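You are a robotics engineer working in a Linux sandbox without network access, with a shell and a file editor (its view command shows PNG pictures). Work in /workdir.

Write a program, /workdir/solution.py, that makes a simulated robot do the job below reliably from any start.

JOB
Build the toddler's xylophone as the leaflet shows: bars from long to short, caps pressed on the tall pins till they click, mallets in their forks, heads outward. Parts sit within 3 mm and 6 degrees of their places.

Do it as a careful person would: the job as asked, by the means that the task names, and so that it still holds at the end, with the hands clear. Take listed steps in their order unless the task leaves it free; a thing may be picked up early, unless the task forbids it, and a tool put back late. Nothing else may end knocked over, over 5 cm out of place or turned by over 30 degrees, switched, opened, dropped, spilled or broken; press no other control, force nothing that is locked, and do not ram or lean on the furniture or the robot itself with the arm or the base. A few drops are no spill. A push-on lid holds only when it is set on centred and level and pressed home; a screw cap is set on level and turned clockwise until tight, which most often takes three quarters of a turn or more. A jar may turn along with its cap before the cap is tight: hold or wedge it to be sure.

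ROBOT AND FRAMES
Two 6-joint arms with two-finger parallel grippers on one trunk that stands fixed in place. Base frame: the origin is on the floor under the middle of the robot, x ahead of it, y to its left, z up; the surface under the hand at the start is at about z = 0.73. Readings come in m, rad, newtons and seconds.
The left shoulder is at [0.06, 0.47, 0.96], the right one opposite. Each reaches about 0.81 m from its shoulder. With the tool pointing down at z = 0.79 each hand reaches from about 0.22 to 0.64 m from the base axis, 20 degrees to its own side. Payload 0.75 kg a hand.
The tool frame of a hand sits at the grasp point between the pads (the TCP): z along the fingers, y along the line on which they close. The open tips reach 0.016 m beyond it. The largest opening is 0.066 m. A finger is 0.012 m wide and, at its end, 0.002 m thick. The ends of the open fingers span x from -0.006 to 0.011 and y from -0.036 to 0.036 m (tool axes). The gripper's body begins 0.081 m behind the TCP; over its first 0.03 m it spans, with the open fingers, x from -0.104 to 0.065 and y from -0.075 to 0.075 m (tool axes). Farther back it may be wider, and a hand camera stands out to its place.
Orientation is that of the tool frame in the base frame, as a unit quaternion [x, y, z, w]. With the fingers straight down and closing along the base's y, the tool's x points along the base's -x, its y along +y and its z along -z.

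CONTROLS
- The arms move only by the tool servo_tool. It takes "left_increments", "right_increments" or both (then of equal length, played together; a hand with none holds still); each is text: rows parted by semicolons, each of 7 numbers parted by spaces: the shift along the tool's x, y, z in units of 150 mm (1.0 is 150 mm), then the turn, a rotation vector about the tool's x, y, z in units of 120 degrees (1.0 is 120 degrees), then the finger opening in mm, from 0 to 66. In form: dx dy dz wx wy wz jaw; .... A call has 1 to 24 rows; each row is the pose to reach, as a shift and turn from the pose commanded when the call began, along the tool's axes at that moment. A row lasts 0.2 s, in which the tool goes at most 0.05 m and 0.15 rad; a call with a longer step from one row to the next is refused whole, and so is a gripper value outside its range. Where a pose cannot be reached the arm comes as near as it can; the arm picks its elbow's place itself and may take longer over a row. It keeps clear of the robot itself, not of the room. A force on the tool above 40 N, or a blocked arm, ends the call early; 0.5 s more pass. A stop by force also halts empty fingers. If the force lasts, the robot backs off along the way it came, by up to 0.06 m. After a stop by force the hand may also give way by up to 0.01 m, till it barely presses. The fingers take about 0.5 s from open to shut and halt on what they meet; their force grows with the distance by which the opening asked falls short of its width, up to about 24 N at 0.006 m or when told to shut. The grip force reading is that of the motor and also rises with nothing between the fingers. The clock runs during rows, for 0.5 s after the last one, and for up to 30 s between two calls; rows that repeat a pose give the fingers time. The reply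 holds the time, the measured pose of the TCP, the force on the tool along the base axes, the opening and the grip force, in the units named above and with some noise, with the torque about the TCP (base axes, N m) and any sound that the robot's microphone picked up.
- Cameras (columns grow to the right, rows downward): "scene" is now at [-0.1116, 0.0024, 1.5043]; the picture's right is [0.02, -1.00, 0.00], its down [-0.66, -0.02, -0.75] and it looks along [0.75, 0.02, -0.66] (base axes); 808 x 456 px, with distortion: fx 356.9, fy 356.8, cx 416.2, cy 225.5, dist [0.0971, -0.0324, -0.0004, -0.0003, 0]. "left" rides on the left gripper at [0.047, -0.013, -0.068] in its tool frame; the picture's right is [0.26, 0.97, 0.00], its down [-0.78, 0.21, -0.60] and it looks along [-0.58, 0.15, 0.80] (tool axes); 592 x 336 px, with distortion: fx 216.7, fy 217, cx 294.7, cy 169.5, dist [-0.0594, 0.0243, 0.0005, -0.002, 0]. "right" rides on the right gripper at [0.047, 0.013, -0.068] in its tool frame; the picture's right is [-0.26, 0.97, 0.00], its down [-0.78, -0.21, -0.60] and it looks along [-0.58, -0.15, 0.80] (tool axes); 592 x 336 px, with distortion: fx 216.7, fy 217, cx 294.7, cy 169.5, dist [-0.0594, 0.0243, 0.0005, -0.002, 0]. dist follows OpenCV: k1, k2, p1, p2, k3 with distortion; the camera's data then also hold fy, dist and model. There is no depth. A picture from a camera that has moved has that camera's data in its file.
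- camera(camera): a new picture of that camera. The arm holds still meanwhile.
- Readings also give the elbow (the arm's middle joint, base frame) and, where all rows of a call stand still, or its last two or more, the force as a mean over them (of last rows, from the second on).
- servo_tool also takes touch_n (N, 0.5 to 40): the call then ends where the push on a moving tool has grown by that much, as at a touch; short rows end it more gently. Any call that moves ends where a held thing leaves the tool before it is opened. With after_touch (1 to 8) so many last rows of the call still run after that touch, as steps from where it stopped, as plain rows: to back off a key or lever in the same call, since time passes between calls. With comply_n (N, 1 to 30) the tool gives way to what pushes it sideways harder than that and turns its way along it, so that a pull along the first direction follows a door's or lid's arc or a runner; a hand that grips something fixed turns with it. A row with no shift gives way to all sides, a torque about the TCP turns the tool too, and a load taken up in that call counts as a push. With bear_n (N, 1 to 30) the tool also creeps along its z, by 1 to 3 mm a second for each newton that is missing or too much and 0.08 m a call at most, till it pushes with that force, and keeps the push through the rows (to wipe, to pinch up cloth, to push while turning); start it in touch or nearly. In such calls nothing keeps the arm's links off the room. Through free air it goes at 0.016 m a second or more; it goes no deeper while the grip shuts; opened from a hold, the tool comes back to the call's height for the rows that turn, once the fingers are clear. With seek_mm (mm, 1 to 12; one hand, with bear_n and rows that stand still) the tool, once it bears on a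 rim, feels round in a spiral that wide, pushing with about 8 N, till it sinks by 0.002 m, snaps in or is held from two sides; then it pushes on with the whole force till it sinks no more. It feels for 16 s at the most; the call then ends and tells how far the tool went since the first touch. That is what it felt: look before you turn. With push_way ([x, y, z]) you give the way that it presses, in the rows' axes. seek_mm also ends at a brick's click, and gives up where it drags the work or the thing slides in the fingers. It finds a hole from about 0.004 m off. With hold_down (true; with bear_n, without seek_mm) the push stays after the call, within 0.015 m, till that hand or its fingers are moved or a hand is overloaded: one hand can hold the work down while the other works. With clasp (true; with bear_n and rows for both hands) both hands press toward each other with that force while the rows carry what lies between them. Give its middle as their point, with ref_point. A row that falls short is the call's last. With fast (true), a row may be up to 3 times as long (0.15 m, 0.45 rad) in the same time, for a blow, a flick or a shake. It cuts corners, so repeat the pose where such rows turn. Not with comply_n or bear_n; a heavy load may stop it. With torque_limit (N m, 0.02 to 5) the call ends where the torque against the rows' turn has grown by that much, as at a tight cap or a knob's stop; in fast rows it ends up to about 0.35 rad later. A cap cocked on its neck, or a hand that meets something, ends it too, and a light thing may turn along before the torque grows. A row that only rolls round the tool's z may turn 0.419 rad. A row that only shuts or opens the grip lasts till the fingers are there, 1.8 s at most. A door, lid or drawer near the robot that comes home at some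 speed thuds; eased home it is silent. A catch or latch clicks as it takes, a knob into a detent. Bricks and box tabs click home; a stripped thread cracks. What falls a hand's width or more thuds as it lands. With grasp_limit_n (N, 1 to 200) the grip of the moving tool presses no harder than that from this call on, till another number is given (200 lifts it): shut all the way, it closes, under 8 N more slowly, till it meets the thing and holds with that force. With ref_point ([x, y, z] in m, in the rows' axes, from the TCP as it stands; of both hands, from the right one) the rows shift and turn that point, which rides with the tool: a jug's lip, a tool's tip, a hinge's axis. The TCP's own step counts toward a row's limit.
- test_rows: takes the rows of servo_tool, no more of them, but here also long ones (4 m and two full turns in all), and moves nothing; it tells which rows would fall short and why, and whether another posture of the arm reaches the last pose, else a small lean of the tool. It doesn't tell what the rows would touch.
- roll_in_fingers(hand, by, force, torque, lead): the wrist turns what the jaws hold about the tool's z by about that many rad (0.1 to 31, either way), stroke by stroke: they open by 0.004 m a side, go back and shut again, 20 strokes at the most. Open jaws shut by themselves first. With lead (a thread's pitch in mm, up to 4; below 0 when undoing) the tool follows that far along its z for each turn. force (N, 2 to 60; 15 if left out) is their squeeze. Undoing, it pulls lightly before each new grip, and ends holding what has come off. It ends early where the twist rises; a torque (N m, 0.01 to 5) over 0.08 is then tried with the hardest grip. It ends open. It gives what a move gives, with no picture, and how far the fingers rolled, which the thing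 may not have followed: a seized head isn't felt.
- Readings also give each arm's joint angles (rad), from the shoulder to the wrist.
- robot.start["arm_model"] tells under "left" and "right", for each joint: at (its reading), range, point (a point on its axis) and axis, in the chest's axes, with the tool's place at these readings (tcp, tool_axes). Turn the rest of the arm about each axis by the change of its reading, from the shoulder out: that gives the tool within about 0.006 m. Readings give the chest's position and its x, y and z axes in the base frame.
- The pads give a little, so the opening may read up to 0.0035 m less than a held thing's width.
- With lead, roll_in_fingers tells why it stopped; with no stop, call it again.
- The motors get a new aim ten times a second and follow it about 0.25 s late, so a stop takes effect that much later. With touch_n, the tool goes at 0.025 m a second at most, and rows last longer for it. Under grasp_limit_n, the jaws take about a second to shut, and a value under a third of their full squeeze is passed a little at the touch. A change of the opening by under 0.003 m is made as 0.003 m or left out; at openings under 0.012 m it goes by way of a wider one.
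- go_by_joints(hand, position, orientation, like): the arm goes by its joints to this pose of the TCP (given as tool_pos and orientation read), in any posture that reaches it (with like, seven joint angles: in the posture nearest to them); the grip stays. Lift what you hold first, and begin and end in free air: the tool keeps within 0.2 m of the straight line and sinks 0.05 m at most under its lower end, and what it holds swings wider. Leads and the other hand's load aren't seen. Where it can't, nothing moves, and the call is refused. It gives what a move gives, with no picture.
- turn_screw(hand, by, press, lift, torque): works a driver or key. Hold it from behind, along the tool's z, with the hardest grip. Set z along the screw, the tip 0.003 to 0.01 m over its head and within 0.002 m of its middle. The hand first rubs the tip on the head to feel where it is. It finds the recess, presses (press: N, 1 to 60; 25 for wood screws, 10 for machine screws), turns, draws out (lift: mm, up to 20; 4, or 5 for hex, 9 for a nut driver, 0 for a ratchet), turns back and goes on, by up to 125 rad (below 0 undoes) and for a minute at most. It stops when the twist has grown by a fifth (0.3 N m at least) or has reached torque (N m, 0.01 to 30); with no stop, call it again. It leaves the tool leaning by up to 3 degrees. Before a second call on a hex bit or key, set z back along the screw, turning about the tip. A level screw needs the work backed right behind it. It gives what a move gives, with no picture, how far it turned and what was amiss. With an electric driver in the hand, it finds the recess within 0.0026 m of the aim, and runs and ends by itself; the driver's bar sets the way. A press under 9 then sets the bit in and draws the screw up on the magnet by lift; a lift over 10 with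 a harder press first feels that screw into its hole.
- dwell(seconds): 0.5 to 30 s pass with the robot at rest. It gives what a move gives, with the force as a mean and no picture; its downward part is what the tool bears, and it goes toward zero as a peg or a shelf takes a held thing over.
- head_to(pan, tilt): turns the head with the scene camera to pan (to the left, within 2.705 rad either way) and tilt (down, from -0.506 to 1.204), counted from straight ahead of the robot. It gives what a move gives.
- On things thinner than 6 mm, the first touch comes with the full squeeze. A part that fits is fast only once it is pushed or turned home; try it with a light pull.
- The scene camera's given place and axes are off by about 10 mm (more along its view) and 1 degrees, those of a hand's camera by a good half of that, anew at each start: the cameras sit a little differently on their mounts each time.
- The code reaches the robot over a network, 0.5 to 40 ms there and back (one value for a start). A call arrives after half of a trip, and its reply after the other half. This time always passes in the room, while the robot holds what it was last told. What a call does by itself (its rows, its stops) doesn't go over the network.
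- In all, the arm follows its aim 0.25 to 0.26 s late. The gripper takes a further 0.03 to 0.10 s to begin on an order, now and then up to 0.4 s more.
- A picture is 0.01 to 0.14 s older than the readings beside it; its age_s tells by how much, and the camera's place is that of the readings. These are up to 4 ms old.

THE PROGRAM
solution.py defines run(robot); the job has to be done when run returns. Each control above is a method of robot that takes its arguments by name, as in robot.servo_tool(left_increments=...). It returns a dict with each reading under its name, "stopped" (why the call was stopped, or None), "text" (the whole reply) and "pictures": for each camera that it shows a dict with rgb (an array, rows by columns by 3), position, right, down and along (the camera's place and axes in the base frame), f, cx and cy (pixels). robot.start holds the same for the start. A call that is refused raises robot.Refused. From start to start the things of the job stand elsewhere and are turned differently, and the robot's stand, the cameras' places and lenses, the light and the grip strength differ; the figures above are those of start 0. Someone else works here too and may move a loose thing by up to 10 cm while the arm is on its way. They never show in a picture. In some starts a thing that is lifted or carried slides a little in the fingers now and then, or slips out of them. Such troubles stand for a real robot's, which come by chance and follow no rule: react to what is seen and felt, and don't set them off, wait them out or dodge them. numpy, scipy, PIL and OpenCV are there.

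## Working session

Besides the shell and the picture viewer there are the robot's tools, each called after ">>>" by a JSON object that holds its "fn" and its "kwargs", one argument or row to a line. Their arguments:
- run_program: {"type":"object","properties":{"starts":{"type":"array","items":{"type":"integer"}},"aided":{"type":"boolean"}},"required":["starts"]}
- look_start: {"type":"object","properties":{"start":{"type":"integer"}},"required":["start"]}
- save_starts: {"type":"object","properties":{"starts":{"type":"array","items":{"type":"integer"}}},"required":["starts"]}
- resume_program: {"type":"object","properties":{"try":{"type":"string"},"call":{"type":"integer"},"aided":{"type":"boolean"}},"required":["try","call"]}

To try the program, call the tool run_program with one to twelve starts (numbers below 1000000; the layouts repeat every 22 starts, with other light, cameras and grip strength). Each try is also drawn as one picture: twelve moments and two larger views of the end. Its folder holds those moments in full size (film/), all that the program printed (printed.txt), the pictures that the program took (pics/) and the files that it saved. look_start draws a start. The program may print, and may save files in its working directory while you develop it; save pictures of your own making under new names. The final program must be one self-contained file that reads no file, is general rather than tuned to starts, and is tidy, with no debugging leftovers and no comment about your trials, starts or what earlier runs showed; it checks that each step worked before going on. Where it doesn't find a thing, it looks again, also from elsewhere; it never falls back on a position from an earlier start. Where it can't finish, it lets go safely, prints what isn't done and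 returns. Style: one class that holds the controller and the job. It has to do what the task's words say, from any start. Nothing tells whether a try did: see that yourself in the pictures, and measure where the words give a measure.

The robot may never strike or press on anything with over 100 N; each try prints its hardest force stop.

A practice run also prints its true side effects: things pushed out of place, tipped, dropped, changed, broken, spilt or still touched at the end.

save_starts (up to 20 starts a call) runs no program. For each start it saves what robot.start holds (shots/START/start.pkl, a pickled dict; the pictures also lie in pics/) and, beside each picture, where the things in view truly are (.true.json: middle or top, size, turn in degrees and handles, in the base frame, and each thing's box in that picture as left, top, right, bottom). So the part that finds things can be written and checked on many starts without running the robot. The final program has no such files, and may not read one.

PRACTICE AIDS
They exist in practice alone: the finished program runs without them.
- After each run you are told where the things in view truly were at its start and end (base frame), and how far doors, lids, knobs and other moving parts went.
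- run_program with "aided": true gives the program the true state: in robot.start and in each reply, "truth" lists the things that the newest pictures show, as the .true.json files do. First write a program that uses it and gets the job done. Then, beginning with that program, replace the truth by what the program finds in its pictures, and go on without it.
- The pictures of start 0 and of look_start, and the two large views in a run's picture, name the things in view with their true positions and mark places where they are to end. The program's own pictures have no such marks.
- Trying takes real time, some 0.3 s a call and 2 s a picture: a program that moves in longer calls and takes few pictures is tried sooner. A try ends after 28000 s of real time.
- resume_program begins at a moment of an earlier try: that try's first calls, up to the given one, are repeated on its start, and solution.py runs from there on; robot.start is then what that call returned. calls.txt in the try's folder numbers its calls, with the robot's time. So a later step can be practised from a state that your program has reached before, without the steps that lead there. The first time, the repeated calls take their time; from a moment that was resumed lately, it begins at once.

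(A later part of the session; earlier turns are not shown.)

>>> {"fn": "look_start", "kwargs": {
  "start": 18
}}

```text
clock: 0.0
left_tool_pos: [0.3845, 0.6265, 0.943]
left_orientation: [-0.001, 1.0, -0.006, -0.012]
left_contact_force: [0.0, -0.3, -0.8]
left_torque: [-0.03, -0.01, 0.02]
left_grip_width: 0.0661
left_gripper_force: 0.0
left_joint angles: [-0.449, 0.093, 0.0, 1.855, 0.0, 1.222, -0.449]
left_elbow: [0.138, 0.5082, 1.253]
right_tool_pos: [0.3907, -0.3731, 1.0279]
right_orientation: [0.0, 1.0, -0.004, -0.009]
right_contact_force: [0.3, 0.2, -0.1]
right_torque: [0.02, 0.02, -0.03]
right_grip_width: 0.0661
right_gripper_force: 0.0
right_joint angles: [0.284, -0.031, 0.0, 1.716, -0.002, 1.477, 0.283]
right_elbow: [0.1079, -0.4559, 1.262]
chest position: [-0.0, 0.0001, 0.96]
chest axes: [[1.0, 0.0, 0.0], [0.0, 1.0, 0.0], [0.0, 0.0, 1.0]]
head pan, tilt: [-0.216, 0.761]
pictures: runs/003_start18/pics/000_scene.png, runs/003_start18/pics/000_right.png, runs/003_start18/pics/000_left.png
```

View /workdir/runs/003_start18/pics/000_scene.png

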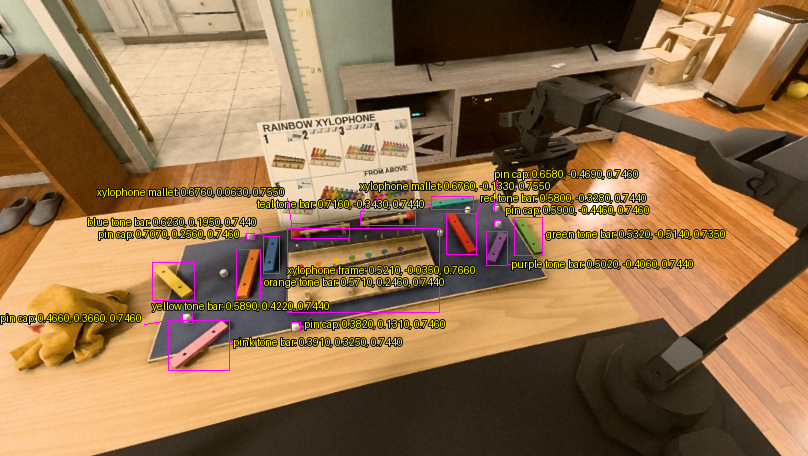

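```bash
cd /workdir; python3 -c "
import cv2,numpy as np
im=cv2.imread('shots/18/pics/000_scene.png')
cv2.imwrite('v/a.png',cv2.resize(im[100:360,140:560],None,fx=4,fy=4,interpolation=cv2.INTER_CUBIC))
"
```

```text
(no output)
```

View /workdir/v/a.png

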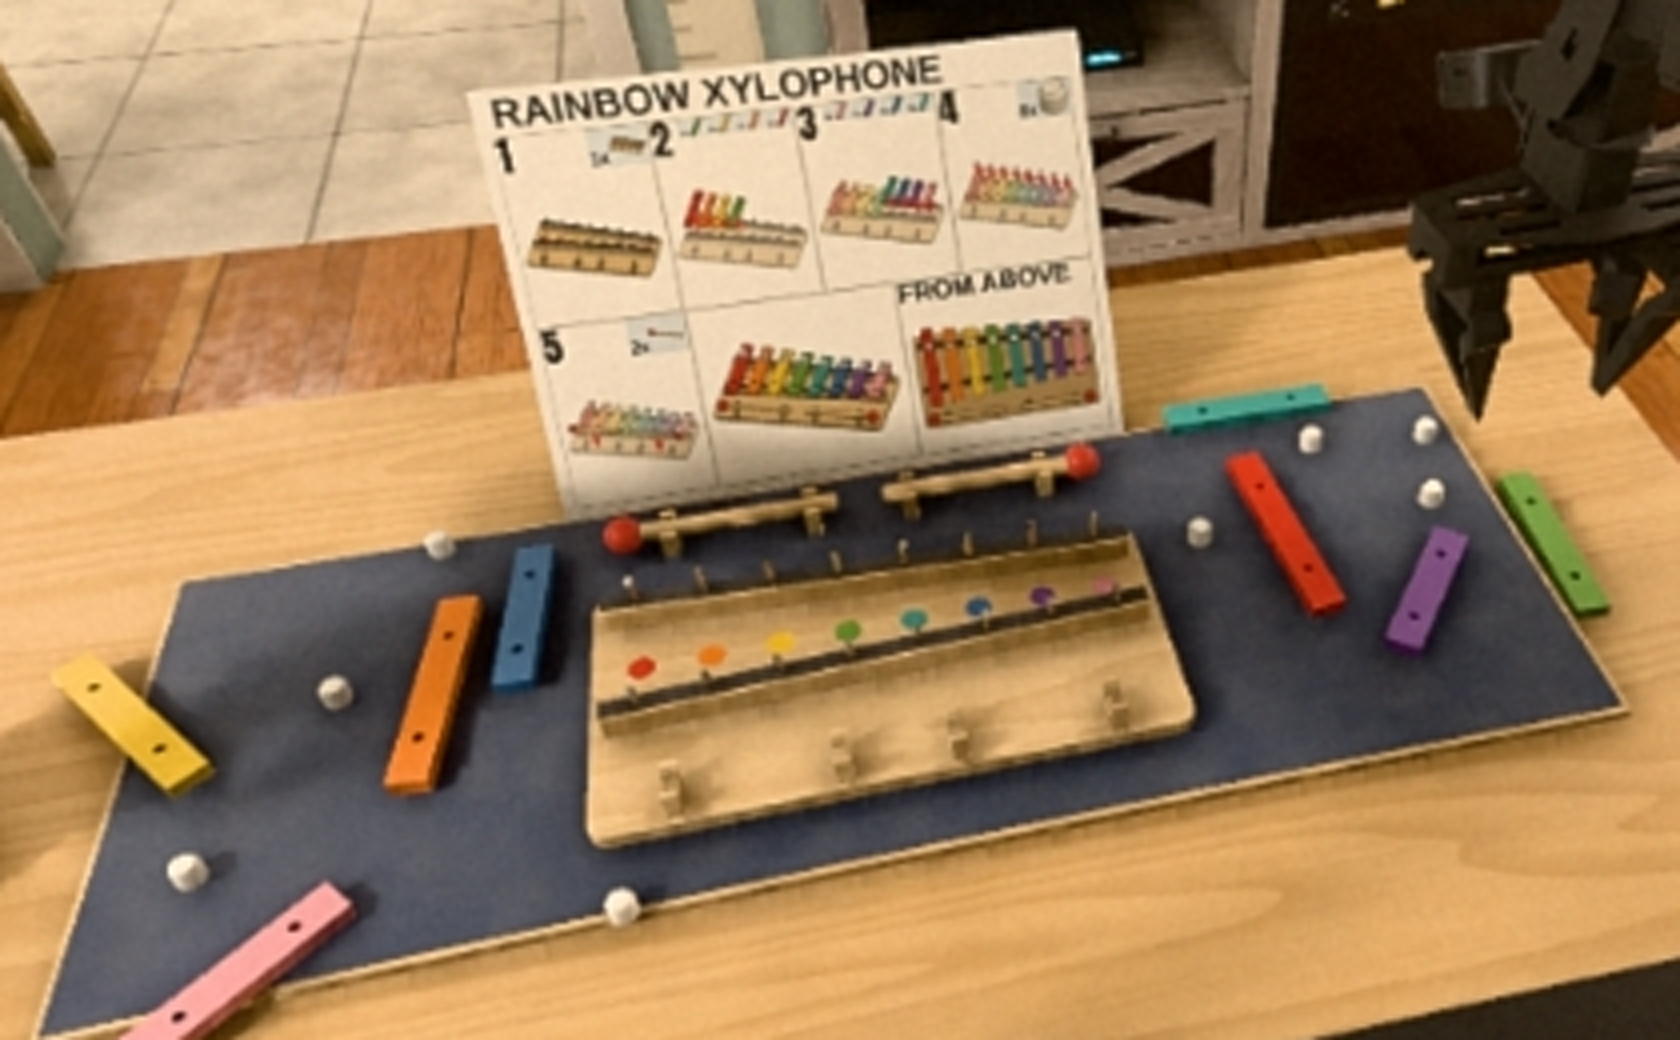

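```bash
mkdir -p /workdir/dev; cd /workdir; cat > dev/base0.py <<'EOF'
import numpy as np, pickle, os, time
from scipy.spatial.transform import Rotation as Rot
def rv(v): return Rot.from_rotvec(v).as_matrix()
def pose(R,p):
    T=np.eye(4); T[:3,:3]=R; T[:3,3]=p; return T
def inv(T): return pose(T[:3,:3].T,-T[:3,:3].T@T[:3,3])
def tool_R(az,tilt):
    "camera on top; tool leans by tilt toward az"
    z=np.array([np.sin(tilt)*np.cos(az),np.sin(tilt)*np.sin(az),-np.cos(tilt)])
    y=np.array([np.sin(az),-np.cos(az),0])
    return np.c_[np.cross(y,z),y,z]
class Arm:
    def __init__(s,m,chest):
        k=[0,1,3,4,5,6]
        s.q0=np.array(m['at'])[k]; s.lim=np.array(m['range'])[k]
        s.pt=np.array(m['point'])[k]+chest; s.ax=np.array(m['axis'])[k]; s.ax/=np.linalg.norm(s.ax,axis=1)[:,None]
        s.T0=pose(Rot.from_matrix(np.array(m['tool_axes']).T).as_matrix(),np.array(m['tcp'])+chest)
    def fk(s,q,jac=False):
        T=np.eye(4); A=[];P=[]
        for i in range(6):
            A.append(T[:3,:3]@s.ax[i]); P.append(T[:3,:3]@s.pt[i]+T[:3,3])
            R=rv(s.ax[i]*(q[i]-s.q0[i])); T=T@pose(R,s.pt[i]-R@s.pt[i])
        T=T@s.T0
        if not jac: return T
        A=np.array(A);P=np.array(P)
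        return T,np.vstack([np.cross(A,T[:3,3]-P).T,A.T])
    def ik(s,T,q):
        q=np.array(q,float)
        for it in range(100):
            C,J=s.fk(q,True)
            e=np.r_[T[:3,3]-C[:3,3],Rot.from_matrix(T[:3,:3]@C[:3,:3].T).as_rotvec()]
            if np.abs(e).max()<1e-5: break
            dq=np.linalg.solve(J.T@J+1e-4*np.eye(6),J.T@e); dq*=min(1,0.3/np.abs(dq).max())
            q=np.clip(q+dq,s.lim[:,0],s.lim[:,1]); q[2]=max(q[2],0.25)
        return q,np.abs(e).max()
class Ctl:
    def __init__(s,robot):
        s.r=robot; s.last=robot.start; s.log=[]
        m=robot.start.get('arm_model') or pickle.load(open('/workdir/shots/0/start.pkl','rb'))['arm_model']
        s.arm={h:Arm(m[h],np.array([0,0,.96])) for h in('left','right')}
        s.cmd={h:s.read(h) for h in s.arm}; s.jaw={h:66 for h in s.arm}
    def read(s,h): return pose(Rot.from_quat(s.last[h+'_orientation']).as_matrix(),s.last[h+'_tool_pos'])
    def q(s,h): return np.array(s.last[h+'_joint angles'])[[0,1,3,4,5,6]]
    def call(s,name,**kw):
        t=time.time(); r=getattr(s.r,name)(**kw); s.rep=r
        if 'left_tool_pos' in r: s.last=r
        s.log.append((name,kw,r,{h:s.cmd[h].copy() for h in s.cmd},time.time()-t)); return r
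    def rows(s,h,Ts,jaw=None,**kw):
        if jaw is not None: s.jaw[h]=jaw
        for i in range(0,len(Ts),24):
            out=[]
            for T in Ts[i:i+24]:
                D=inv(s.cmd[h])@T
                out.append(' '.join('%.6f'%v for v in np.r_[D[:3,3]/.15,Rot.from_matrix(D[:3,:3]).as_rotvec()/np.radians(120)])+' %.1f'%s.jaw[h])
            s.cmd[h]=T
            r=s.call('servo_tool',**{h+'_increments':'; '.join(out)},**kw)
            if r['stopped']: print('STOP',r['stopped']); break
        return r
    def line(s,h,T,hold=1,step=0.04,**kw):
        A=s.cmd[h]; w=Rot.from_matrix(T[:3,:3]@A[:3,:3].T).as_rotvec(); d=T[:3,3]-A[:3,3]
        n=int(max(1,np.ceil(max(np.linalg.norm(d)/step,np.linalg.norm(w)/0.14))))
        return s.rows(h,[pose(rv(w*k/n)@A[:3,:3],A[:3,3]+d*k/n) for k in range(1,n+1)]+[T]*hold,**kw)
    def solve(s,h,T):
        best=None
        az=np.arctan2(T[1,3]-(.47 if h=='left' else -.47),T[0,3]-.06)*(-1 if h=='left' else 1)
        for r in (-2.5,0,2.5):
            q,e=s.arm[h].ik(T,[az,.5,1.2,0,1.2,r])
            if best is None or e<best[1]: best=(q,e)
        return best
    def joint(s,h,T,hold=1,**kw):
        a=s.arm[h]; q0,_=a.ik(s.cmd[h],s.q(h)); q1,e=s.solve(h,T)
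        if e>1e-3: print('unreachable',h,T[:3,3],e)
        n=2
        while True:
            Ts=[s.cmd[h]]+[a.fk(q0+(q1-q0)*k/n) for k in range(1,n+1)]
            if all(np.linalg.norm(A[:3,3]-B[:3,3])<.045 and Rot.from_matrix(A[:3,:3].T@B[:3,:3]).magnitude()<.145 for A,B in zip(Ts,Ts[1:])): break
            n+=1
        return s.rows(h,Ts[1:]+[Ts[-1]]*hold,**kw)
    def err(s,h):
        A=s.read(h);B=s.cmd[h]
        return np.round(np.r_[1000*(A[:3,3]-B[:3,3]),np.degrees(Rot.from_matrix(A[:3,:3]@B[:3,:3].T).as_rotvec())],1)
    def save(s): pickle.dump(s.log,open('log.pkl','wb'))
EOF
cat > dev/e1.py <<'EOF'
def run(robot):
    c=Ctl(robot); print(os.getcwd(), os.listdir('.'), os.path.exists('/workdir/dev'))
    try:
        D=np.radians
        r=c.joint('right',pose(tool_R(D(20),D(20)),[.42,-.36,.98])); print(r['text'],list(r),list(r['pictures']),c.err('right'))
        r=c.joint('left',pose(tool_R(D(-20),D(30)),[.50,.10,.98])); print(c.err('left'))
        r=c.call('camera',camera='left'); print(r['text'],list(r),list(r['pictures']))
        for az,t,p in [(0,35,[.52,.05,.90]),(0,35,[.52,.05,.84]),(-40,38,[.58,.05,.83]),(-40,38,[.48,.05,.83]),(-30,45,[.66,.12,.85]),(-10,100,[.58,.02,.92])]:
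            r=c.joint('left',pose(tool_R(D(az),D(t)),p)); print(c.err('left'),c.q('left'),r['left_contact_force'])
            if 'left' not in r['pictures']: c.call('camera',camera='left')
        c.call('camera',camera='scene')
        r=c.joint('left',pose(tool_R(D(0),D(35)),[.40,.20,.90]))
        r=c.joint('left',pose(tool_R(D(0),D(35)),[.40,.20,.80]))
        if 'left' not in r['pictures']: c.call('camera',camera='left')
        r=c.joint('left',pose(tool_R(D(0),D(35)),[.59,.20,.80]))
        if 'left' not in r['pictures']: c.call('camera',camera='left')
        for l in c.log: print(l[0],round(l[4],2),l[2].get('clock'),list(l[2].get('pictures',{})))
    finally: c.save()
EOF
cat dev/base0.py dev/e1.py > solution.py
```

```text
(no output)
```

>>> {"fn": "run_program", "kwargs": {
  "starts": [0],
  "aided": true
}}

```text
start 0: the program ran to its end; ended at 46 s after 24 calls; force stops 0; side effects: none; picture: runs/004_start0/film.png
truly, at the start (base frame, m): xylophone frame middle [0.521, -0.035, 0.766], turned -90.0 degrees; red tone bar middle [0.595, -0.326, 0.744], turned -88.0 degrees; orange tone bar middle [0.595, 0.2, 0.744], turned -93.0 degrees; yellow tone bar middle [0.575, 0.417, 0.744], turned 69.0 degrees; green tone bar middle [0.595, -0.382, 0.744], turned -91.0 degrees; teal tone bar middle [0.595, -0.27, 0.744], turned -88.0 degrees; blue tone bar middle [0.485, 0.322, 0.744], turned -69.0 degrees; purple tone bar middle [0.611, -0.467, 0.744], turned 119.0 degrees; pink tone bar middle [0.697, 0.343, 0.744], turned -98.0 degrees; xylophone mallet middle [0.676, 0.062, 0.755], turned 90.0 degrees; xylophone mallet middle [0.675, -0.133, 0.755], turned -90.0 degrees; pin cap middle [0.683, 0.271, 0.746], turned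 70.0 degrees; pin cap middle [0.391, -0.404, 0.746], turned -65.0 degrees; pin cap middle [0.395, 0.183, 0.746], turned 4.0 degrees; pin cap middle [0.37, -0.296, 0.737], turned -21.0 degrees; pin cap middle [0.396, 0.224, 0.746], turned -126.0 degrees
truly, at the end (base frame, m): xylophone frame middle [0.521, -0.035, 0.766], turned -90.0 degrees; red tone bar middle [0.595, -0.326, 0.744], turned -88.0 degrees; orange tone bar middle [0.595, 0.2, 0.744], turned -93.0 degrees; yellow tone bar middle [0.575, 0.417, 0.744], turned 69.0 degrees; green tone bar middle [0.595, -0.382, 0.744], turned -91.0 degrees; teal tone bar middle [0.595, -0.27, 0.744], turned -88.0 degrees; blue tone bar middle [0.485, 0.322, 0.744], turned -69.0 degrees; purple tone bar middle [0.611, -0.467, 0.744], turned 119.0 degrees; pink tone bar middle [0.697, 0.343, 0.744], turned -98.0 degrees; xylophone mallet middle [0.676, 0.062, 0.755], turned 90.0 degrees; xylophone mallet middle [0.675, -0.133, 0.755], turned -90.0 degrees; pin cap middle [0.683, 0.271, 0.746], turned 70.0 degrees; pin cap middle [0.391, -0.404, 0.746], turned -65.0 degrees; pin cap middle [0.395, 0.183, 0.746], turned 4.0 degrees; pin cap middle [0.37, -0.296, 0.737], turned -21.0 degrees; pin cap middle [0.396, 0.224, 0.746], turned -126.0 degrees
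_width: 0.066
left_gripper_force: 0.0
left_joint angles: [0.969, 0.614, 0.0, 0.782, 0.002, 1.766, 0.963]
left_elbow: [0.1861, 0.287, 1.171]
right_tool_pos: [0.419, -0.3568, 0.9779]
right_orientation: [0.969, 0.179, 0.166, -0.033]
right_contact_force: [2.7, 1.0, 0.4]
right_torque: [-0.04, 0.01, 0.06]
right_grip_width: 0.066
right_gripper_force: 0.0
right_joint angles: [0.291, -0.108, 0.0, 2.014, 0.035, 0.897, 3.049]
right_elbow: [0.085, -0.462, 1.2649]
right joints allow a turn about the tool's z of: [0.0, -6.109]
chest position: [0.0001, -0.0, 0.96]
chest axes: [[1.0, 0.0, 0.0], [0.0, 1.0, 0.0], [0.0, 0.0, 1.0]]
head pan, tilt: [0.024, 0.723] ['stopped', 'text', 'clock', 'left_tool_pos', 'left_orientation', 'left_contact_force', 'left_torque', 'left_grip_width', 'left_gripper_force', 'left_joint angles', 'left_elbow', 'right_tool_pos', 'right_orientation', 'right_contact_force', 'right_torque', 'right_grip_width', 'right_gripper_force', 'right_joint angles', 'right_elbow', "right joints allow a turn about the tool's z of", 'chest position', 'chest axes', 'head pan, tilt', 'truth', 'pictures'] [] [-1.   3.2 -2.1  0.2  0.6  0.5]
[-2.8 -3.8 -7.8 -0.1  0.9  0.4]
taken ['stopped', 'text', 'taken', 'truth', 'pictures'] ['left']
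[-1.3  1.3  1.5 -0.1  0.3 -0.3] [ 0.88   0.761  1.045 -0.548  0.99  -2.04 ] [-2.5, 3.4, -0.3]
[ 2.6 -3.5  7.5 -0.7 -0.1 -0.1] [ 0.881  0.848  1.073 -0.599  0.887 -1.951] [-0.9, -0.4, 0.9]
unreachable left [0.58 0.05 0.83] 0.03370802559294926
[-3.3 -4.3  3.6 -0.2  0.  -0.7] [0.682 0.876 1.091 0.04  0.51  3.042] [-0.5, 0.9, 2.2]
[ 2.3  2.2 -8.3  0.3  0.9  0.7] [ 0.803  0.667  1.539 -0.227  0.295 -2.827] [2.7, -3.6, -1.4]
unreachable left [0.66 0.12 0.85] 0.05295514315786133
[-3.2  1.1 -1.1 -0.6  0.8  0.2] [ 0.527  0.897  1.047  0.01   0.417 -3.061] [-4.6, 3.3, 0.2]
[ 1.3  2.4  6.3 -0.6  0.3  0.2] [ 0.902  1.012  1.189 -2.285  1.059 -0.656] [0.3, 0.4, 1.4]
servo_tool 3.61 4.8 []
servo_tool 3.74 10.2 []
servo_tool 1.29 11.4 []
camera 0.42 None ['left']
servo_tool 0.98 12.8 []
camera 0.44 None ['left']
servo_tool 0.87 14.0 []
camera 0.45 None ['left']
servo_tool 4.04 19.6 []
servo_tool 3.13 23.5 []
camera 0.43 None ['left']
servo_tool 4.18 29.1 []
servo_tool 3.84 33.8 []
camera 0.44 None ['left']
servo_tool 1.38 35.6 []
camera 0.73 None ['left']
servo_tool 3.25 39.9 []
camera 0.72 None ['left']
camera 0.59 None ['scene']
servo_tool 2.05 42.7 []
servo_tool 1.03 44.0 []
camera 0.47 None ['left']
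servo_tool 1.31 45.8 []
camera 0.69 None ['left']
```

```bash
cd /workdir; ls -R runs/004_start0 | head -60; head -3 runs/004_start0/printed.txt; head -c 600 runs/004_start0/calls.txt; cat > dev/sheet.py <<'EOF'
import sys,cv2,numpy as np
def sheet(files,cols,scale,out='/workdir/v/a.png',crop=None):
    ims=[]
    for f in files:
        im=cv2.imread(f) if isinstance(f,str) else f
        if crop: im=im[crop[1]:crop[3],crop[0]:crop[2]]
        im=cv2.resize(im,None,fx=scale,fy=scale,interpolation=cv2.INTER_CUBIC if scale>=1 else cv2.INTER_AREA)
        if isinstance(f,str): cv2.putText(im,f.split('/')[-1][:-4],(4,14),0,0.45,(0,255,255),1)
        ims.append(im)
    h=max(i.shape[0] for i in ims);w=max(i.shape[1] for i in ims)
    S=np.zeros((h*((len(ims)+cols-1)//cols),w*cols,3),np.uint8)
    for k,im in enumerate(ims): S[k//cols*h:k//cols*h+im.shape[0],k%cols*w:k%cols*w+im.shape[1]]=im
    cv2.imwrite(out,S)
if __name__=='__main__': sheet(sys.argv[3:],int(sys.argv[1]),float(sys.argv[2]))
EOF
python3 dev/sheet.py 2 1.5 $(ls runs/004_start0/pics/*left.png | tail -n +2 | head -6)
```

```text
runs/004_start0:
calls.txt
film
film.png
log.pkl
pics
printed.txt
solution.py

runs/004_start0/film:
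00_0s.png
01_10s.png
02_10s.png
03_20s.png
04_29s.png
05_29s.png
06_36s.png
07_36s.png
08_40s.png
09_46s.png
10_46s.png
11_46s.png

runs/004_start0/pics:
000_left.json
000_left.png
000_right.json
000_right.png
000_scene.json
000_scene.png
005_left.json
005_left.png
007_left.json
007_left.png
009_left.json
009_left.png
013_left.json
013_left.png
017_left.json
017_left.png
020_left.json
020_left.png
022_left.json
022_left.png
023_scene.json
023_scene.png
026_left.json
026_left.png
029_left.json
029_left.png
/workdir/runs/004_start0 ['.link', 'solution.py', 'printed.txt', 'pics'] True
unreachable right [ 0.42 -0.36  0.98] 0.00814494707242833
clock: 4.8
1 4.8 s servo_tool
2 10.2 s servo_tool
3 11.4 s servo_tool
4 11.4 s camera
5 12.8 s servo_tool
6 12.8 s camera
7 14.0 s servo_tool
8 14.0 s camera
9 19.6 s servo_tool
10 23.5 s servo_tool
11 23.5 s camera
12 29.1 s servo_tool
13 33.8 s servo_tool
14 33.9 s camera
15 35.6 s servo_tool
16 35.7 s camera
17 39.9 s servo_tool
18 39.9 s camera
19 39.9 s camera
20 42.7 s servo_tool
21 44.0 s servo_tool
22 44.1 s camera
23 45.8 s servo_tool
24 45.9 s camera
```

View /workdir/v/a.png

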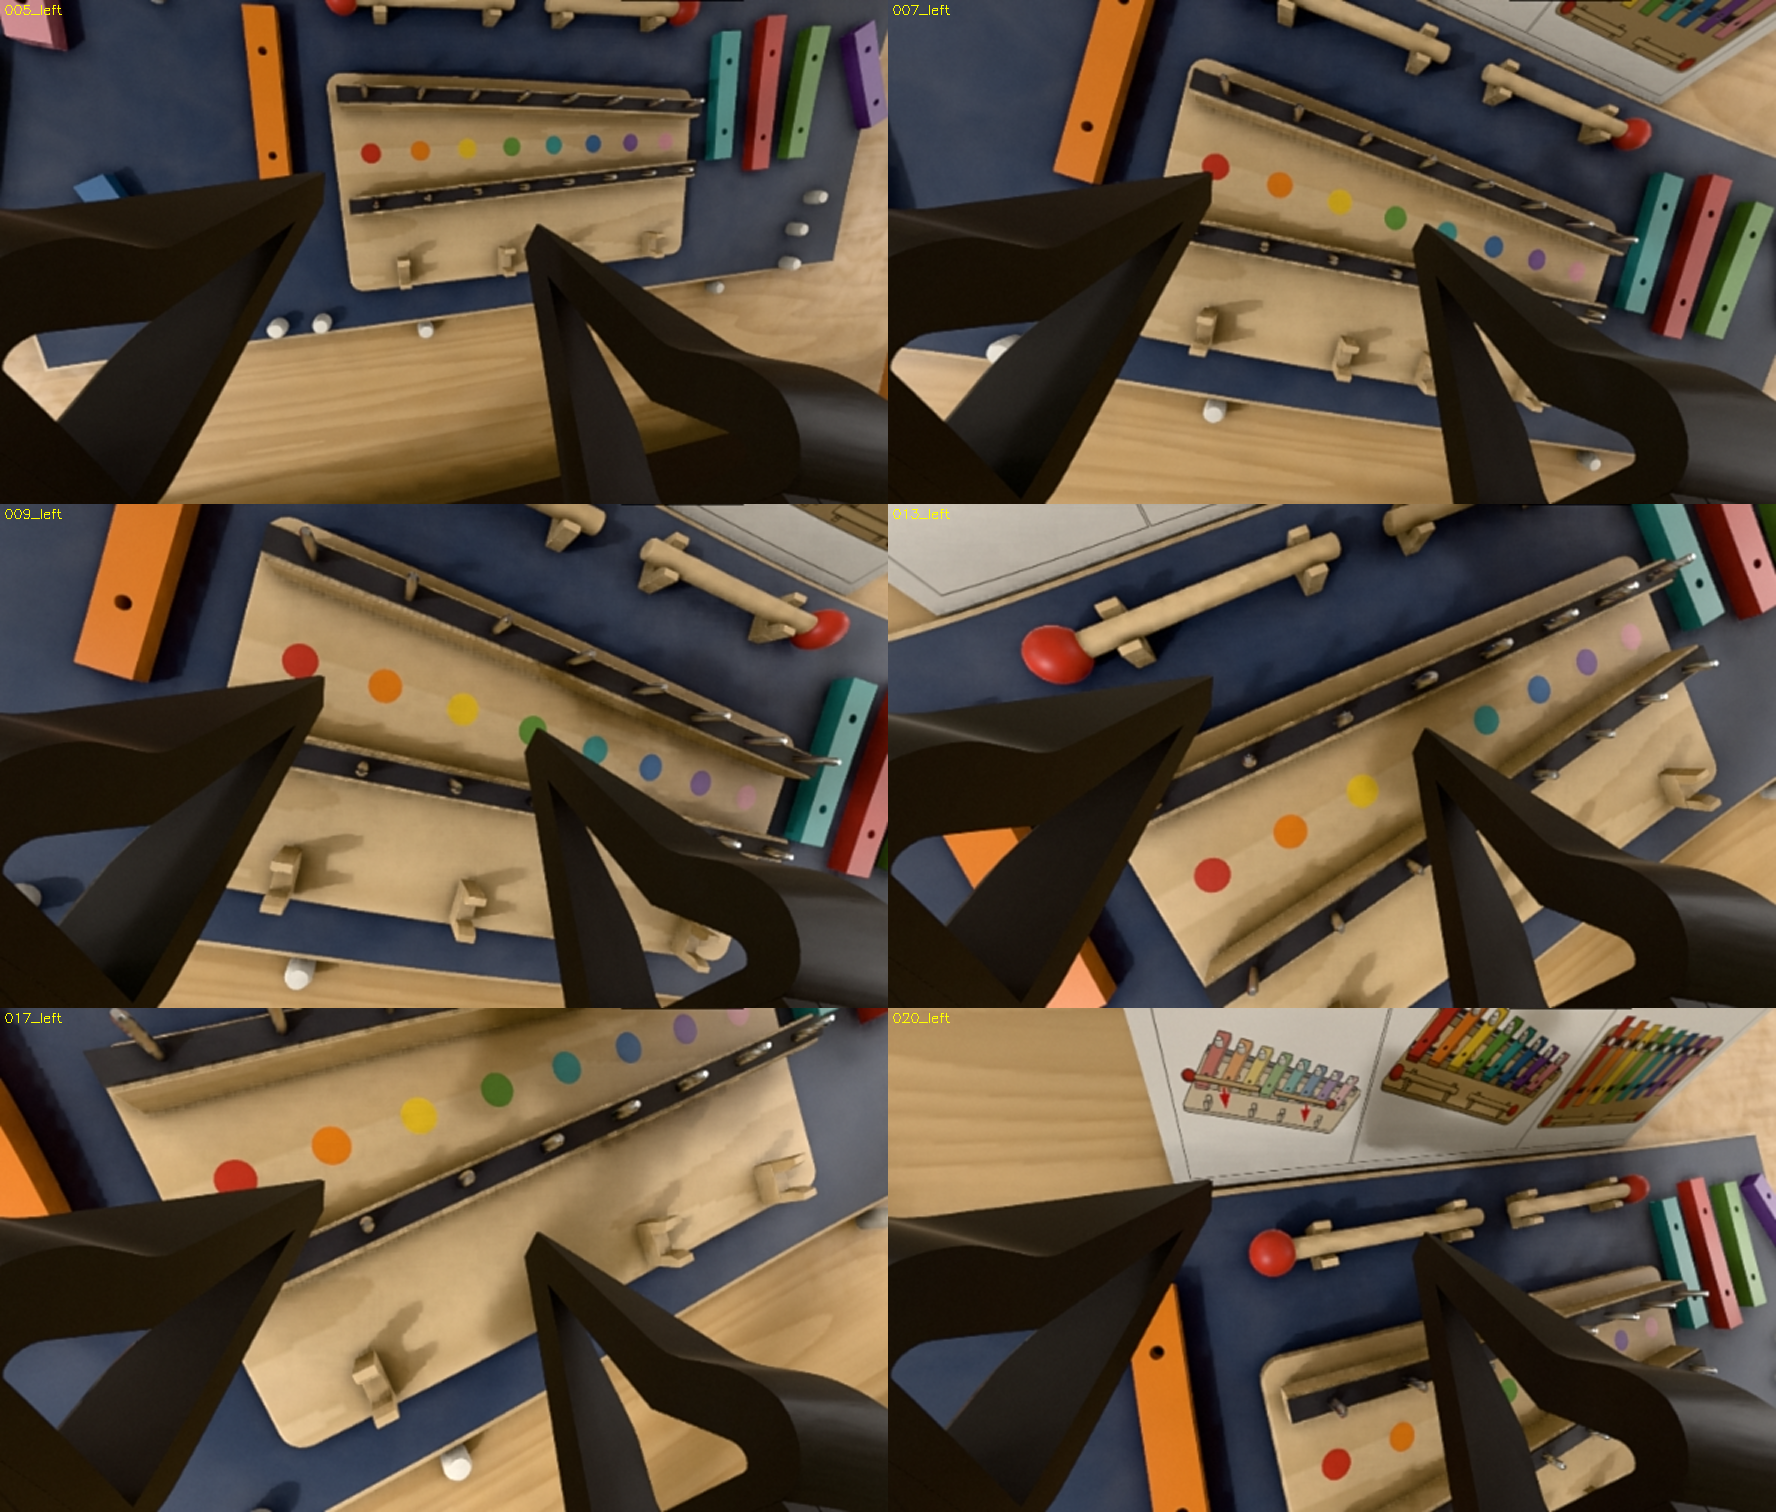

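```bash
cd /workdir; R=runs/004_start0/pics; python3 dev/sheet.py 2 1.5 $R/022_left.png $R/026_left.png $R/029_left.png; python3 -c "
import cv2
im=cv2.imread('v/a.png'); s=cv2.imread('$R/023_scene.png')[90:258,270:566]; im[504:,888:]=cv2.resize(s,(888,504),interpolation=cv2.INTER_CUBIC); cv2.imwrite('v/a.png',im)"; grep -n '^\[' runs/004_start0/printed.txt | tail -8
```

```text
24:[-2.8 -3.8 -7.8 -0.1  0.9  0.4]
26:[-1.3  1.3  1.5 -0.1  0.3 -0.3] [ 0.88   0.761  1.045 -0.548  0.99  -2.04 ] [-2.5, 3.4, -0.3]
27:[ 2.6 -3.5  7.5 -0.7 -0.1 -0.1] [ 0.881  0.848  1.073 -0.599  0.887 -1.951] [-0.9, -0.4, 0.9]
29:[-3.3 -4.3  3.6 -0.2  0.  -0.7] [0.682 0.876 1.091 0.04  0.51  3.042] [-0.5, 0.9, 2.2]
30:[ 2.3  2.2 -8.3  0.3  0.9  0.7] [ 0.803  0.667  1.539 -0.227  0.295 -2.827] [2.7, -3.6, -1.4]
32:[-3.2  1.1 -1.1 -0.6  0.8  0.2] [ 0.527  0.897  1.047  0.01   0.417 -3.061] [-4.6, 3.3, 0.2]
33:[ 1.3  2.4  6.3 -0.6  0.3  0.2] [ 0.902  1.012  1.189 -2.285  1.059 -0.656] [0.3, 0.4, 1.4]
```

View /workdir/v/a.png

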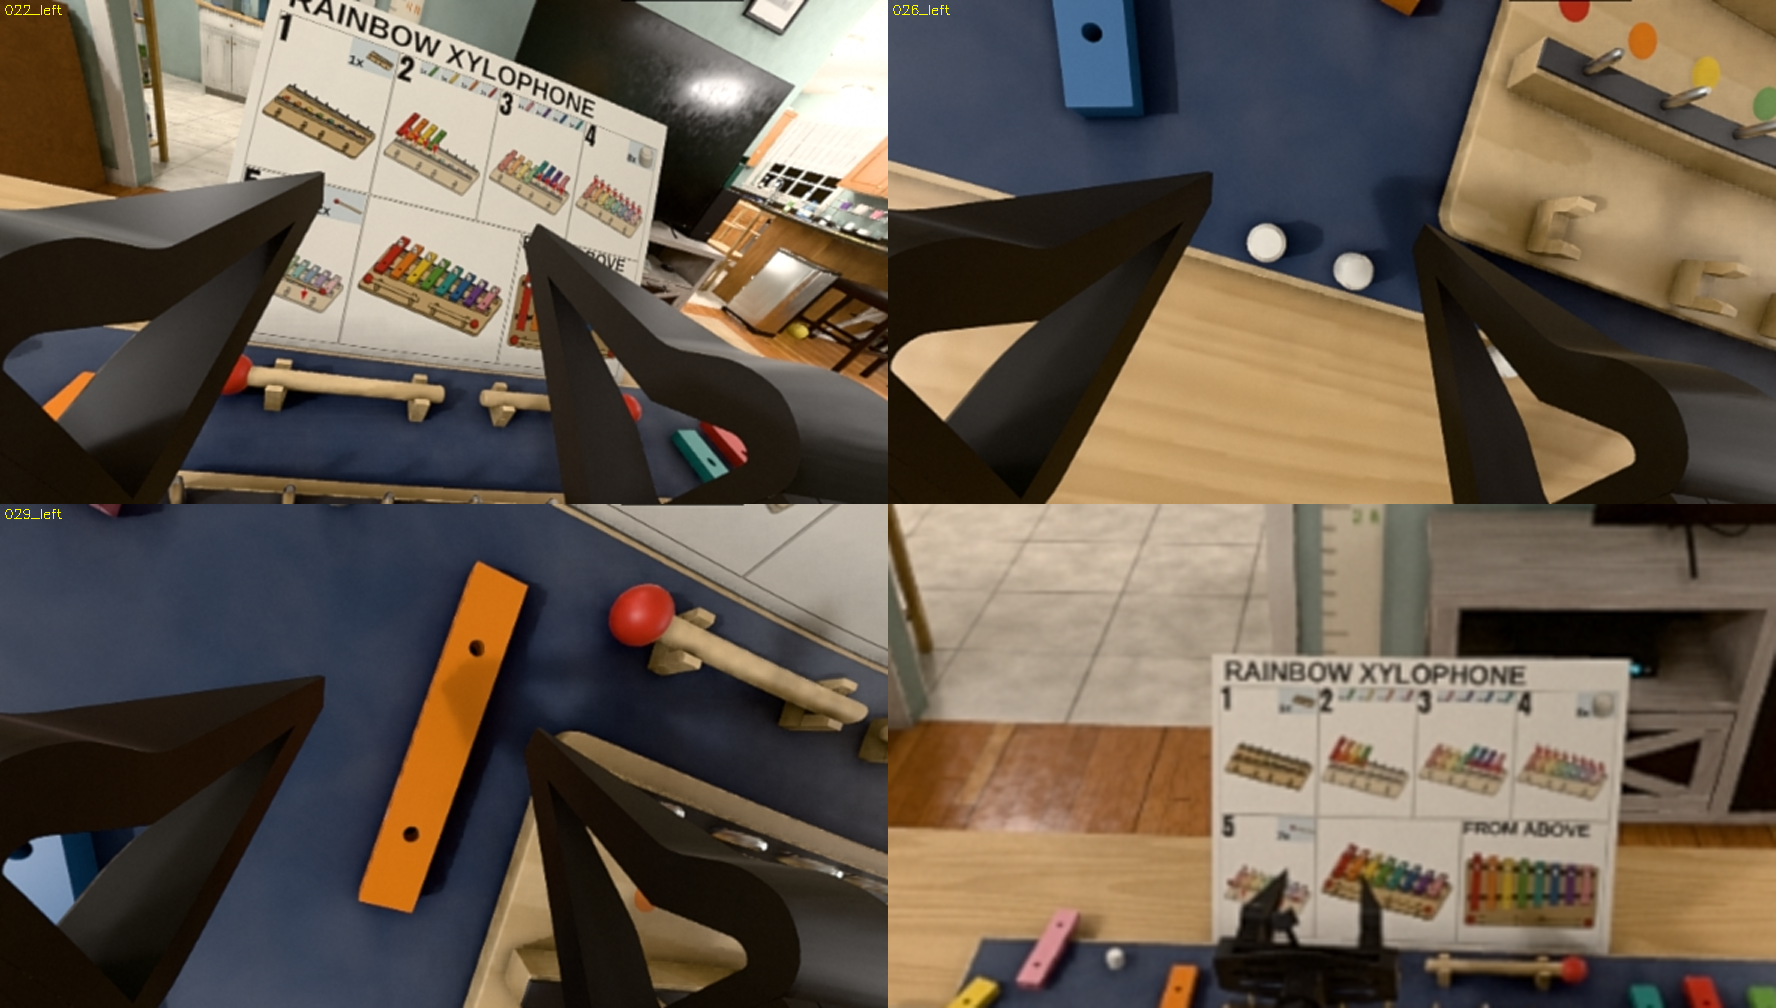

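```bash
cd /workdir; cat > dev/e2.py <<'EOF'
def run(robot):
    c=Ctl(robot)
    try:
        D=np.radians
        h='left'
        c.joint(h,pose(tool_R(D(0),D(35)),[.51,.08,.90]))
        c.joint(h,pose(tool_R(D(0),D(35)),[.51,.08,.83]))
        a=c.arm[h]; q0,_=a.ik(c.cmd[h],c.q(h))
        sg=np.array([1,-1,1,1,1,1])*np.array([.002,.003,.003,.005,.005,.005])
        for k in list(range(1,11))+list(range(9,-11,-1))+list(range(-9,1)):
            c.rows(h,[a.fk(q0+k*sg)]*2)
            c.call('camera',camera=h)
        c.call('dwell',seconds=3); c.call('camera',camera=h)
        for az,t,p in [(0,35,[.50,.05,.95]),(0,20,[.50,.12,.88]),(-65,35,[.50,.10,.88]),(-60,40,[.55,.02,.84]),(-75,40,[.46,.0,.84]),(-60,55,[.5,.1,.86]),(0,55,[.47,.1,.87]),(-80,65,[.52,.13,.89]),(0,70,[.47,.05,.90])]:
            c.joint(h,pose(tool_R(D(az),D(t)),p)); c.call('camera',camera=h)
        c.joint(h,pose(tool_R(D(0),D(30)),[.40,.35,.95]))
        h='right'
        for az,t,p in [(0,35,[.50,-.1,.95]),(0,35,[.51,-.15,.83]),(0,20,[.50,-.17,.88]),(65,35,[.50,-.15,.88]),(60,40,[.55,-.07,.84]),(75,40,[.46,-.05,.84]),(60,55,[.5,-.15,.86]),(0,55,[.47,-.15,.87]),(80,65,[.52,-.2,.89]),(0,70,[.47,-.1,.90]),(10,45,[.63,-.16,.84]),(60,45,[.65,-.18,.84])]:
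            c.joint(h,pose(tool_R(D(az),D(t)),p)); c.call('camera',camera=h)
        for j in (50,40,30,24,16,8,0):
            c.rows(h,[c.cmd[h]]*4,jaw=j); c.call('camera',camera=h)
    finally: c.save()
EOF
cat dev/base0.py dev/e2.py > solution.py
```

```text
(no output)
```

>>> {"fn": "run_program", "kwargs": {
  "starts": [0],
  "aided": true
}}

```text
start 0: the program ran to its end; ended at 165 s after 151 calls; force stops 0; side effects: none; picture: runs/005_start0/film.png
truly, at the start (base frame, m): xylophone frame middle [0.521, -0.035, 0.766], turned -90.0 degrees; red tone bar middle [0.595, -0.326, 0.744], turned -88.0 degrees; orange tone bar middle [0.595, 0.2, 0.744], turned -93.0 degrees; yellow tone bar middle [0.575, 0.417, 0.744], turned 69.0 degrees; green tone bar middle [0.595, -0.382, 0.744], turned -91.0 degrees; teal tone bar middle [0.595, -0.27, 0.744], turned -88.0 degrees; blue tone bar middle [0.485, 0.322, 0.744], turned -69.0 degrees; purple tone bar middle [0.611, -0.467, 0.744], turned 119.0 degrees; pink tone bar middle [0.697, 0.343, 0.744], turned -98.0 degrees; xylophone mallet middle [0.676, 0.062, 0.755], turned 90.0 degrees; xylophone mallet middle [0.675, -0.133, 0.755], turned -90.0 degrees; pin cap middle [0.683, 0.271, 0.746], turned 70.0 degrees; pin cap middle [0.391, -0.404, 0.746], turned -65.0 degrees; pin cap middle [0.395, 0.183, 0.746], turned 4.0 degrees; pin cap middle [0.37, -0.296, 0.737], turned -21.0 degrees; pin cap middle [0.396, 0.224, 0.746], turned -126.0 degrees
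truly, at the end (base frame, m): xylophone frame middle [0.521, -0.035, 0.766], turned -90.0 degrees; red tone bar middle [0.595, -0.326, 0.744], turned -88.0 degrees; orange tone bar middle [0.595, 0.2, 0.744], turned -93.0 degrees; yellow tone bar middle [0.575, 0.417, 0.744], turned 69.0 degrees; green tone bar middle [0.595, -0.382, 0.744], turned -91.0 degrees; teal tone bar middle [0.595, -0.27, 0.744], turned -88.0 degrees; blue tone bar middle [0.485, 0.322, 0.744], turned -69.0 degrees; purple tone bar middle [0.611, -0.467, 0.744], turned 119.0 degrees; pink tone bar middle [0.697, 0.343, 0.744], turned -98.0 degrees; xylophone mallet middle [0.676, 0.062, 0.755], turned 90.0 degrees; xylophone mallet middle [0.675, -0.133, 0.755], turned -90.0 degrees; pin cap middle [0.683, 0.271, 0.746], turned 70.0 degrees; pin cap middle [0.391, -0.404, 0.746], turned -65.0 degrees; pin cap middle [0.395, 0.183, 0.746], turned 4.0 degrees; pin cap middle [0.37, -0.296, 0.737], turned -21.0 degrees; pin cap middle [0.396, 0.224, 0.746], turned -126.0 degrees
```

```bash
cd /workdir; grep -v '^$' runs/005_start0/printed.txt | head; cat > dev/a1.py <<'EOF'
import sys; sys.path.insert(0,'/workdir/dev')
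from base0 import *
np.set_printoptions(linewidth=200,suppress=True,precision=1)
L=pickle.load(open('runs/005_start0/log.pkl','rb'))
st=pickle.load(open('shots/0/start.pkl','rb'))
a=Arm(st['arm_model']['left'],np.array([0,0,.96]))
def camT(p): return pose(Rot.from_matrix(np.c_[p['right'],p['down'],p['along']]).as_matrix(),p['position'])
n=0;q00=None
for i,(nm,kw,r,cmd,t) in enumerate(L[:-1]):
    if L[i+1][0]=='camera' and 'left' in L[i+1][2]['pictures']:
        q=np.array(r['left_joint angles'])[[0,1,3,4,5,6]]
        qc,_=a.ik(cmd['left'],q)
        T=pose(Rot.from_quat(r['left_orientation']).as_matrix(),r['left_tool_pos'])
        C=camT(L[i+1][2]['pictures']['left'])
        X=inv(T)@C
        if q00 is None: q00=qc
        n+=1
        if n%2 or n>40: print(n,'cmd',1000*(qc-q00),'q-qc',1000*(q-qc),'fk-read',1000*(a.fk(q)[:3,3]-T[:3,3]),'cam',1000*X[:3,3],np.degrees(Rot.from_matrix(X[:3,:3]).as_rotvec()),r['left_contact_force'])
EOF
python3 dev/a1.py
```

```text
1 cmd [0. 0. 0. 0. 0. 0.] q-qc [  1.4 -10.5  -3.2   2.6   1.7  -0.3] fk-read [0.2 0.5 0.1] cam [ 48.7 -13.6 -67. ] [-31.2 -24.   72.6] [1.2, -0.5, 1.4]
3 cmd [ 4. -6.  6. 10. 10. 10.] q-qc [-0.6 -3.5 -0.2  4.6 -7.3 -2.3] fk-read [-0.7 -0.5 -0.3] cam [ 48.8 -13.5 -67.1] [-31.1 -24.   72.4] [1.4, -2.0, 0.6]
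5 cmd [  8. -12.  12.  20.  20.  20.] q-qc [-4.6  1.5 -1.2  8.6 -4.3 -5.3] fk-read [-0.5 -0.4  0.1] cam [ 48.8 -13.5 -67.1] [-31.  -24.   72.4] [1.9, -1.7, 0.2]
7 cmd [ 12. -18.  18.  30.  30.  30.] q-qc [-5.6  7.5 -5.2 -0.4 -2.3 -2.3] fk-read [ 0.2  0.4 -0.2] cam [ 48.6 -13.4 -67. ] [-31.  -23.9  72.5] [2.9, -2.1, -1.4]
9 cmd [ 16. -24.  24.  40.  40.  40.] q-qc [-7.6 13.5 -8.2  7.6 -3.3 -9.3] fk-read [-0.1 -0.3  0.2] cam [ 48.9 -13.2 -67.2] [-31.  -24.   72.5] [3.7, -3.0, 0.0]
11 cmd [ 16. -24.  24.  40.  40.  40.] q-qc [-2.6 13.5 -3.2  5.6 -2.3  1.7] fk-read [ 0.2  0.7 -0.4] cam [ 48.9 -13.5 -67. ] [-31.1 -24.   72.5] [3.0, -3.0, -1.4]
13 cmd [ 12. -18.  18.  30.  30.  30.] q-qc [1.4 5.5 2.8 5.6 0.7 4.7] fk-read [ 0.1 -0.   0.5] cam [ 48.7 -13.3 -67.2] [-31.  -24.   72.4] [-0.5, -0.5, -0.2]
15 cmd [  8. -12.  12.  20.  20.  20.] q-qc [ 5.4 -0.5  7.8  2.6  0.7  5.7] fk-read [0.4 0.1 0.5] cam [ 48.9 -13.3 -66.8] [-31.1 -24.1  72.3] [-0.8, 0.6, 1.2]
17 cmd [ 4. -6.  6. 10. 10. 10.] q-qc [ 6.4 -6.5  6.8 12.6  3.7 -2.3] fk-read [-0.4 -0.   0.3] cam [ 48.9 -13.4 -67.2] [-31.1 -24.   72.4] [-2.4, 2.8, 1.2]
19 cmd [-0.  0. -0.  0.  0. -0.] q-qc [ 6.4 -7.5  3.8 10.6  6.7 -2.3] fk-read [-0.  -0.2 -0. ] cam [ 48.8 -13.3 -67.3] [-31.  -24.   72.4] [-2.6, 2.6, 0.6]
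21 cmd [ -4.   6.  -6. -10. -10. -10.] q-qc [ 7.4 -9.5  7.8  5.6 -1.3  5.7] fk-read [ 0.2 -0.1 -0.2] cam [ 48.6 -13.1 -67. ] [-30.9 -24.   72.4] [-2.3, 1.9, 0.2]
23 cmd [ -8.  12. -12. -20. -20. -20.] q-qc [  7.4 -10.5   8.8   9.6   0.7   6.7] fk-read [ 0.1 -0.3  0.6] cam [ 48.8 -13.3 -67. ] [-31.  -24.   72.4] [-2.1, 2.7, 0.0]
25 cmd [-12.  18. -18. -30. -30. -30.] q-qc [ 8.4 -7.5  2.8 14.6  4.7 -2.3] fk-read [-0.4 -0.8 -0. ] cam [ 48.8 -13.4 -67.3] [-31.1 -23.9  72.4] [-3.1, 3.3, 0.9]
27 cmd [-16.  24. -24. -40. -40. -40.] q-qc [ 5.4 -8.5  4.8  7.6 -7.3  0.7] fk-read [ 0.1 -0.2 -0. ] cam [ 48.9 -13.7 -66.8] [-31.1 -24.   72.5] [-0.9, 0.3, 1.2]
29 cmd [-20.  30. -30. -50. -50. -50.] q-qc [  7.4 -11.5   7.8  10.6  -2.3   3.7] fk-read [-0.2  0.1  0.3] cam [ 48.7 -13.3 -67. ] [-31.  -24.   72.4] [-1.6, 0.7, 1.2]
31 cmd [-20.  30. -30. -50. -50. -50.] q-qc [ 5.4 -4.5  0.8  4.6  4.7 -1.3] fk-read [0.3 0.4 0.8] cam [ 48.5 -13.3 -67.1] [-31.  -23.9  72.5] [-2.4, 2.1, 0.8]
33 cmd [-16.  24. -24. -40. -40. -40.] q-qc [ 1.4  3.5 -5.2  5.6 -7.3 -0.3] fk-read [ 0.4  0.4 -0.3] cam [ 48.8 -13.4 -67. ] [-31.  -24.   72.5] [2.2, -1.9, 0.2]
35 cmd [-12.  18. -18. -30. -30. -30.] q-qc [-2.6  7.5 -9.2  5.6  1.7 -7.3] fk-read [0.3 0.7 0.4] cam [ 48.9 -13.3 -66.9] [-31.1 -24.1  72.4] [1.1, -0.8, -0.9]
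37 cmd [ -8.  12. -12. -20. -20. -20.] q-qc [-6.6 13.5 -8.2  8.6 -5.3 -3.3] fk-read [0.2 0.5 0.4] cam [ 48.8 -13.5 -67.2] [-31.1 -23.9  72.5] [2.2, -2.8, -0.9]
39 cmd [ -4.   6.  -6. -10. -10. -10.] q-qc [ -6.6  19.5 -11.2   5.6  -1.3  -6.3] fk-read [ 0.5 -0.4  0.6] cam [ 48.8 -13.1 -67.1] [-31.  -24.   72.5] [3.0, -2.3, -1.9]
41 cmd [-2.  3. -3. -5. -5. -5.] q-qc [-3.6 17.5 -9.2  8.6  2.7 -6.3] fk-read [-0.1 -0.3  0. ] cam [ 48.6 -13.5 -67.1] [-31.1 -24.   72.4] [2.2, -1.2, -0.8]
42 cmd [  49.1  -82.2 -268.4  132.2  311.9 -203.9] q-qc [  1.3   3.7  40.2  -4.6 -12.2  23.6] fk-read [-0.1 -0.1 -0.1] cam [ 48.6 -13.4 -66.9] [-31.  -23.9  72.5] [-0.3, 0.2, -2.2]
43 cmd [-107.1 -119.9  -43.   387.3  223.7 -407.2] q-qc [ 7.6  9.4  6.8  2.3 -8.  15.9] fk-read [0.  0.  0.4] cam [ 48.8 -13.5 -67.5] [-31.  -24.   72.5] [4.1, -4.2, -0.2]
44 cmd [-265.6 -206.1  199.1 1208.4 -164.  4087.1] q-qc [  7.   17.7  -1.3  12.2  -2.3 -14.4] fk-read [-0.6 -0.1 -0.8] cam [ 47.6 -14.2 -68.2] [-31.1 -24.2  72.3] [3.8, -2.5, -1.6]
45 cmd [-190.4  107.9 -206.1 1130.6 -215.6 4305.1] q-qc [ -0.1 -12.4  17.9  13.    2.3  -7.4] fk-read [-0.3 -0.4  0.3] cam [ 47.5 -14.6 -67.9] [-31.2 -24.   72.5] [-3.0, 2.2, 0.8]
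46 cmd [-106.3  -28.1   59.8 1387.5 -235.2 3912.2] q-qc [-4.2 17.6 -5.   7.1  6.  -1.5] fk-read [-0.1  0.   0. ] cam [ 47.3 -14.5 -68.1] [-31.2 -24.   72.4] [3.8, -3.2, -1.6]
47 cmd [-295.1 -202.3  477.4 2484.3 -374.8 2872. ] q-qc [  3.5  21.8 -12.6   3.3   6.5   8.7] fk-read [-0.5 -0.4  0.4] cam [ 47.5 -14.5 -68.2] [-31.2 -24.   72.5] [2.9, -1.4, -1.0]
48 cmd [ 120.8 -176.1  381.4 -689.2   -3.   703. ] q-qc [-6.4 -7.3  4.4 -0.2 -1.3 10.7] fk-read [ 0.4 -0.   0.2] cam [ 48.4 -13.1 -66.6] [-31.1 -24.   72.5] [-2.2, 3.5, 0.8]
49 cmd [-501.7 -120.6  316.7 2201.5  120.2 2869.9] q-qc [ 6.2 -8.9 12.1  3.1  6.5 -3.2] fk-read [-0.6 -0.2 -0.5] cam [ 47.4 -13.9 -68.2] [-31.1 -24.1  72.4] [-3.7, 1.3, 1.0]
50 cmd [ 221.5  -63.3  228.5 -899.7  205.3  854.7] q-qc [ -0.  -14.2  14.3   4.3   3.4  10. ] fk-read [-0.4 -0.5  0.5] cam [ 48.1 -13.4 -66.4] [-31.1 -24.   72.6] [-1.1, 1.7, 0.6]
```

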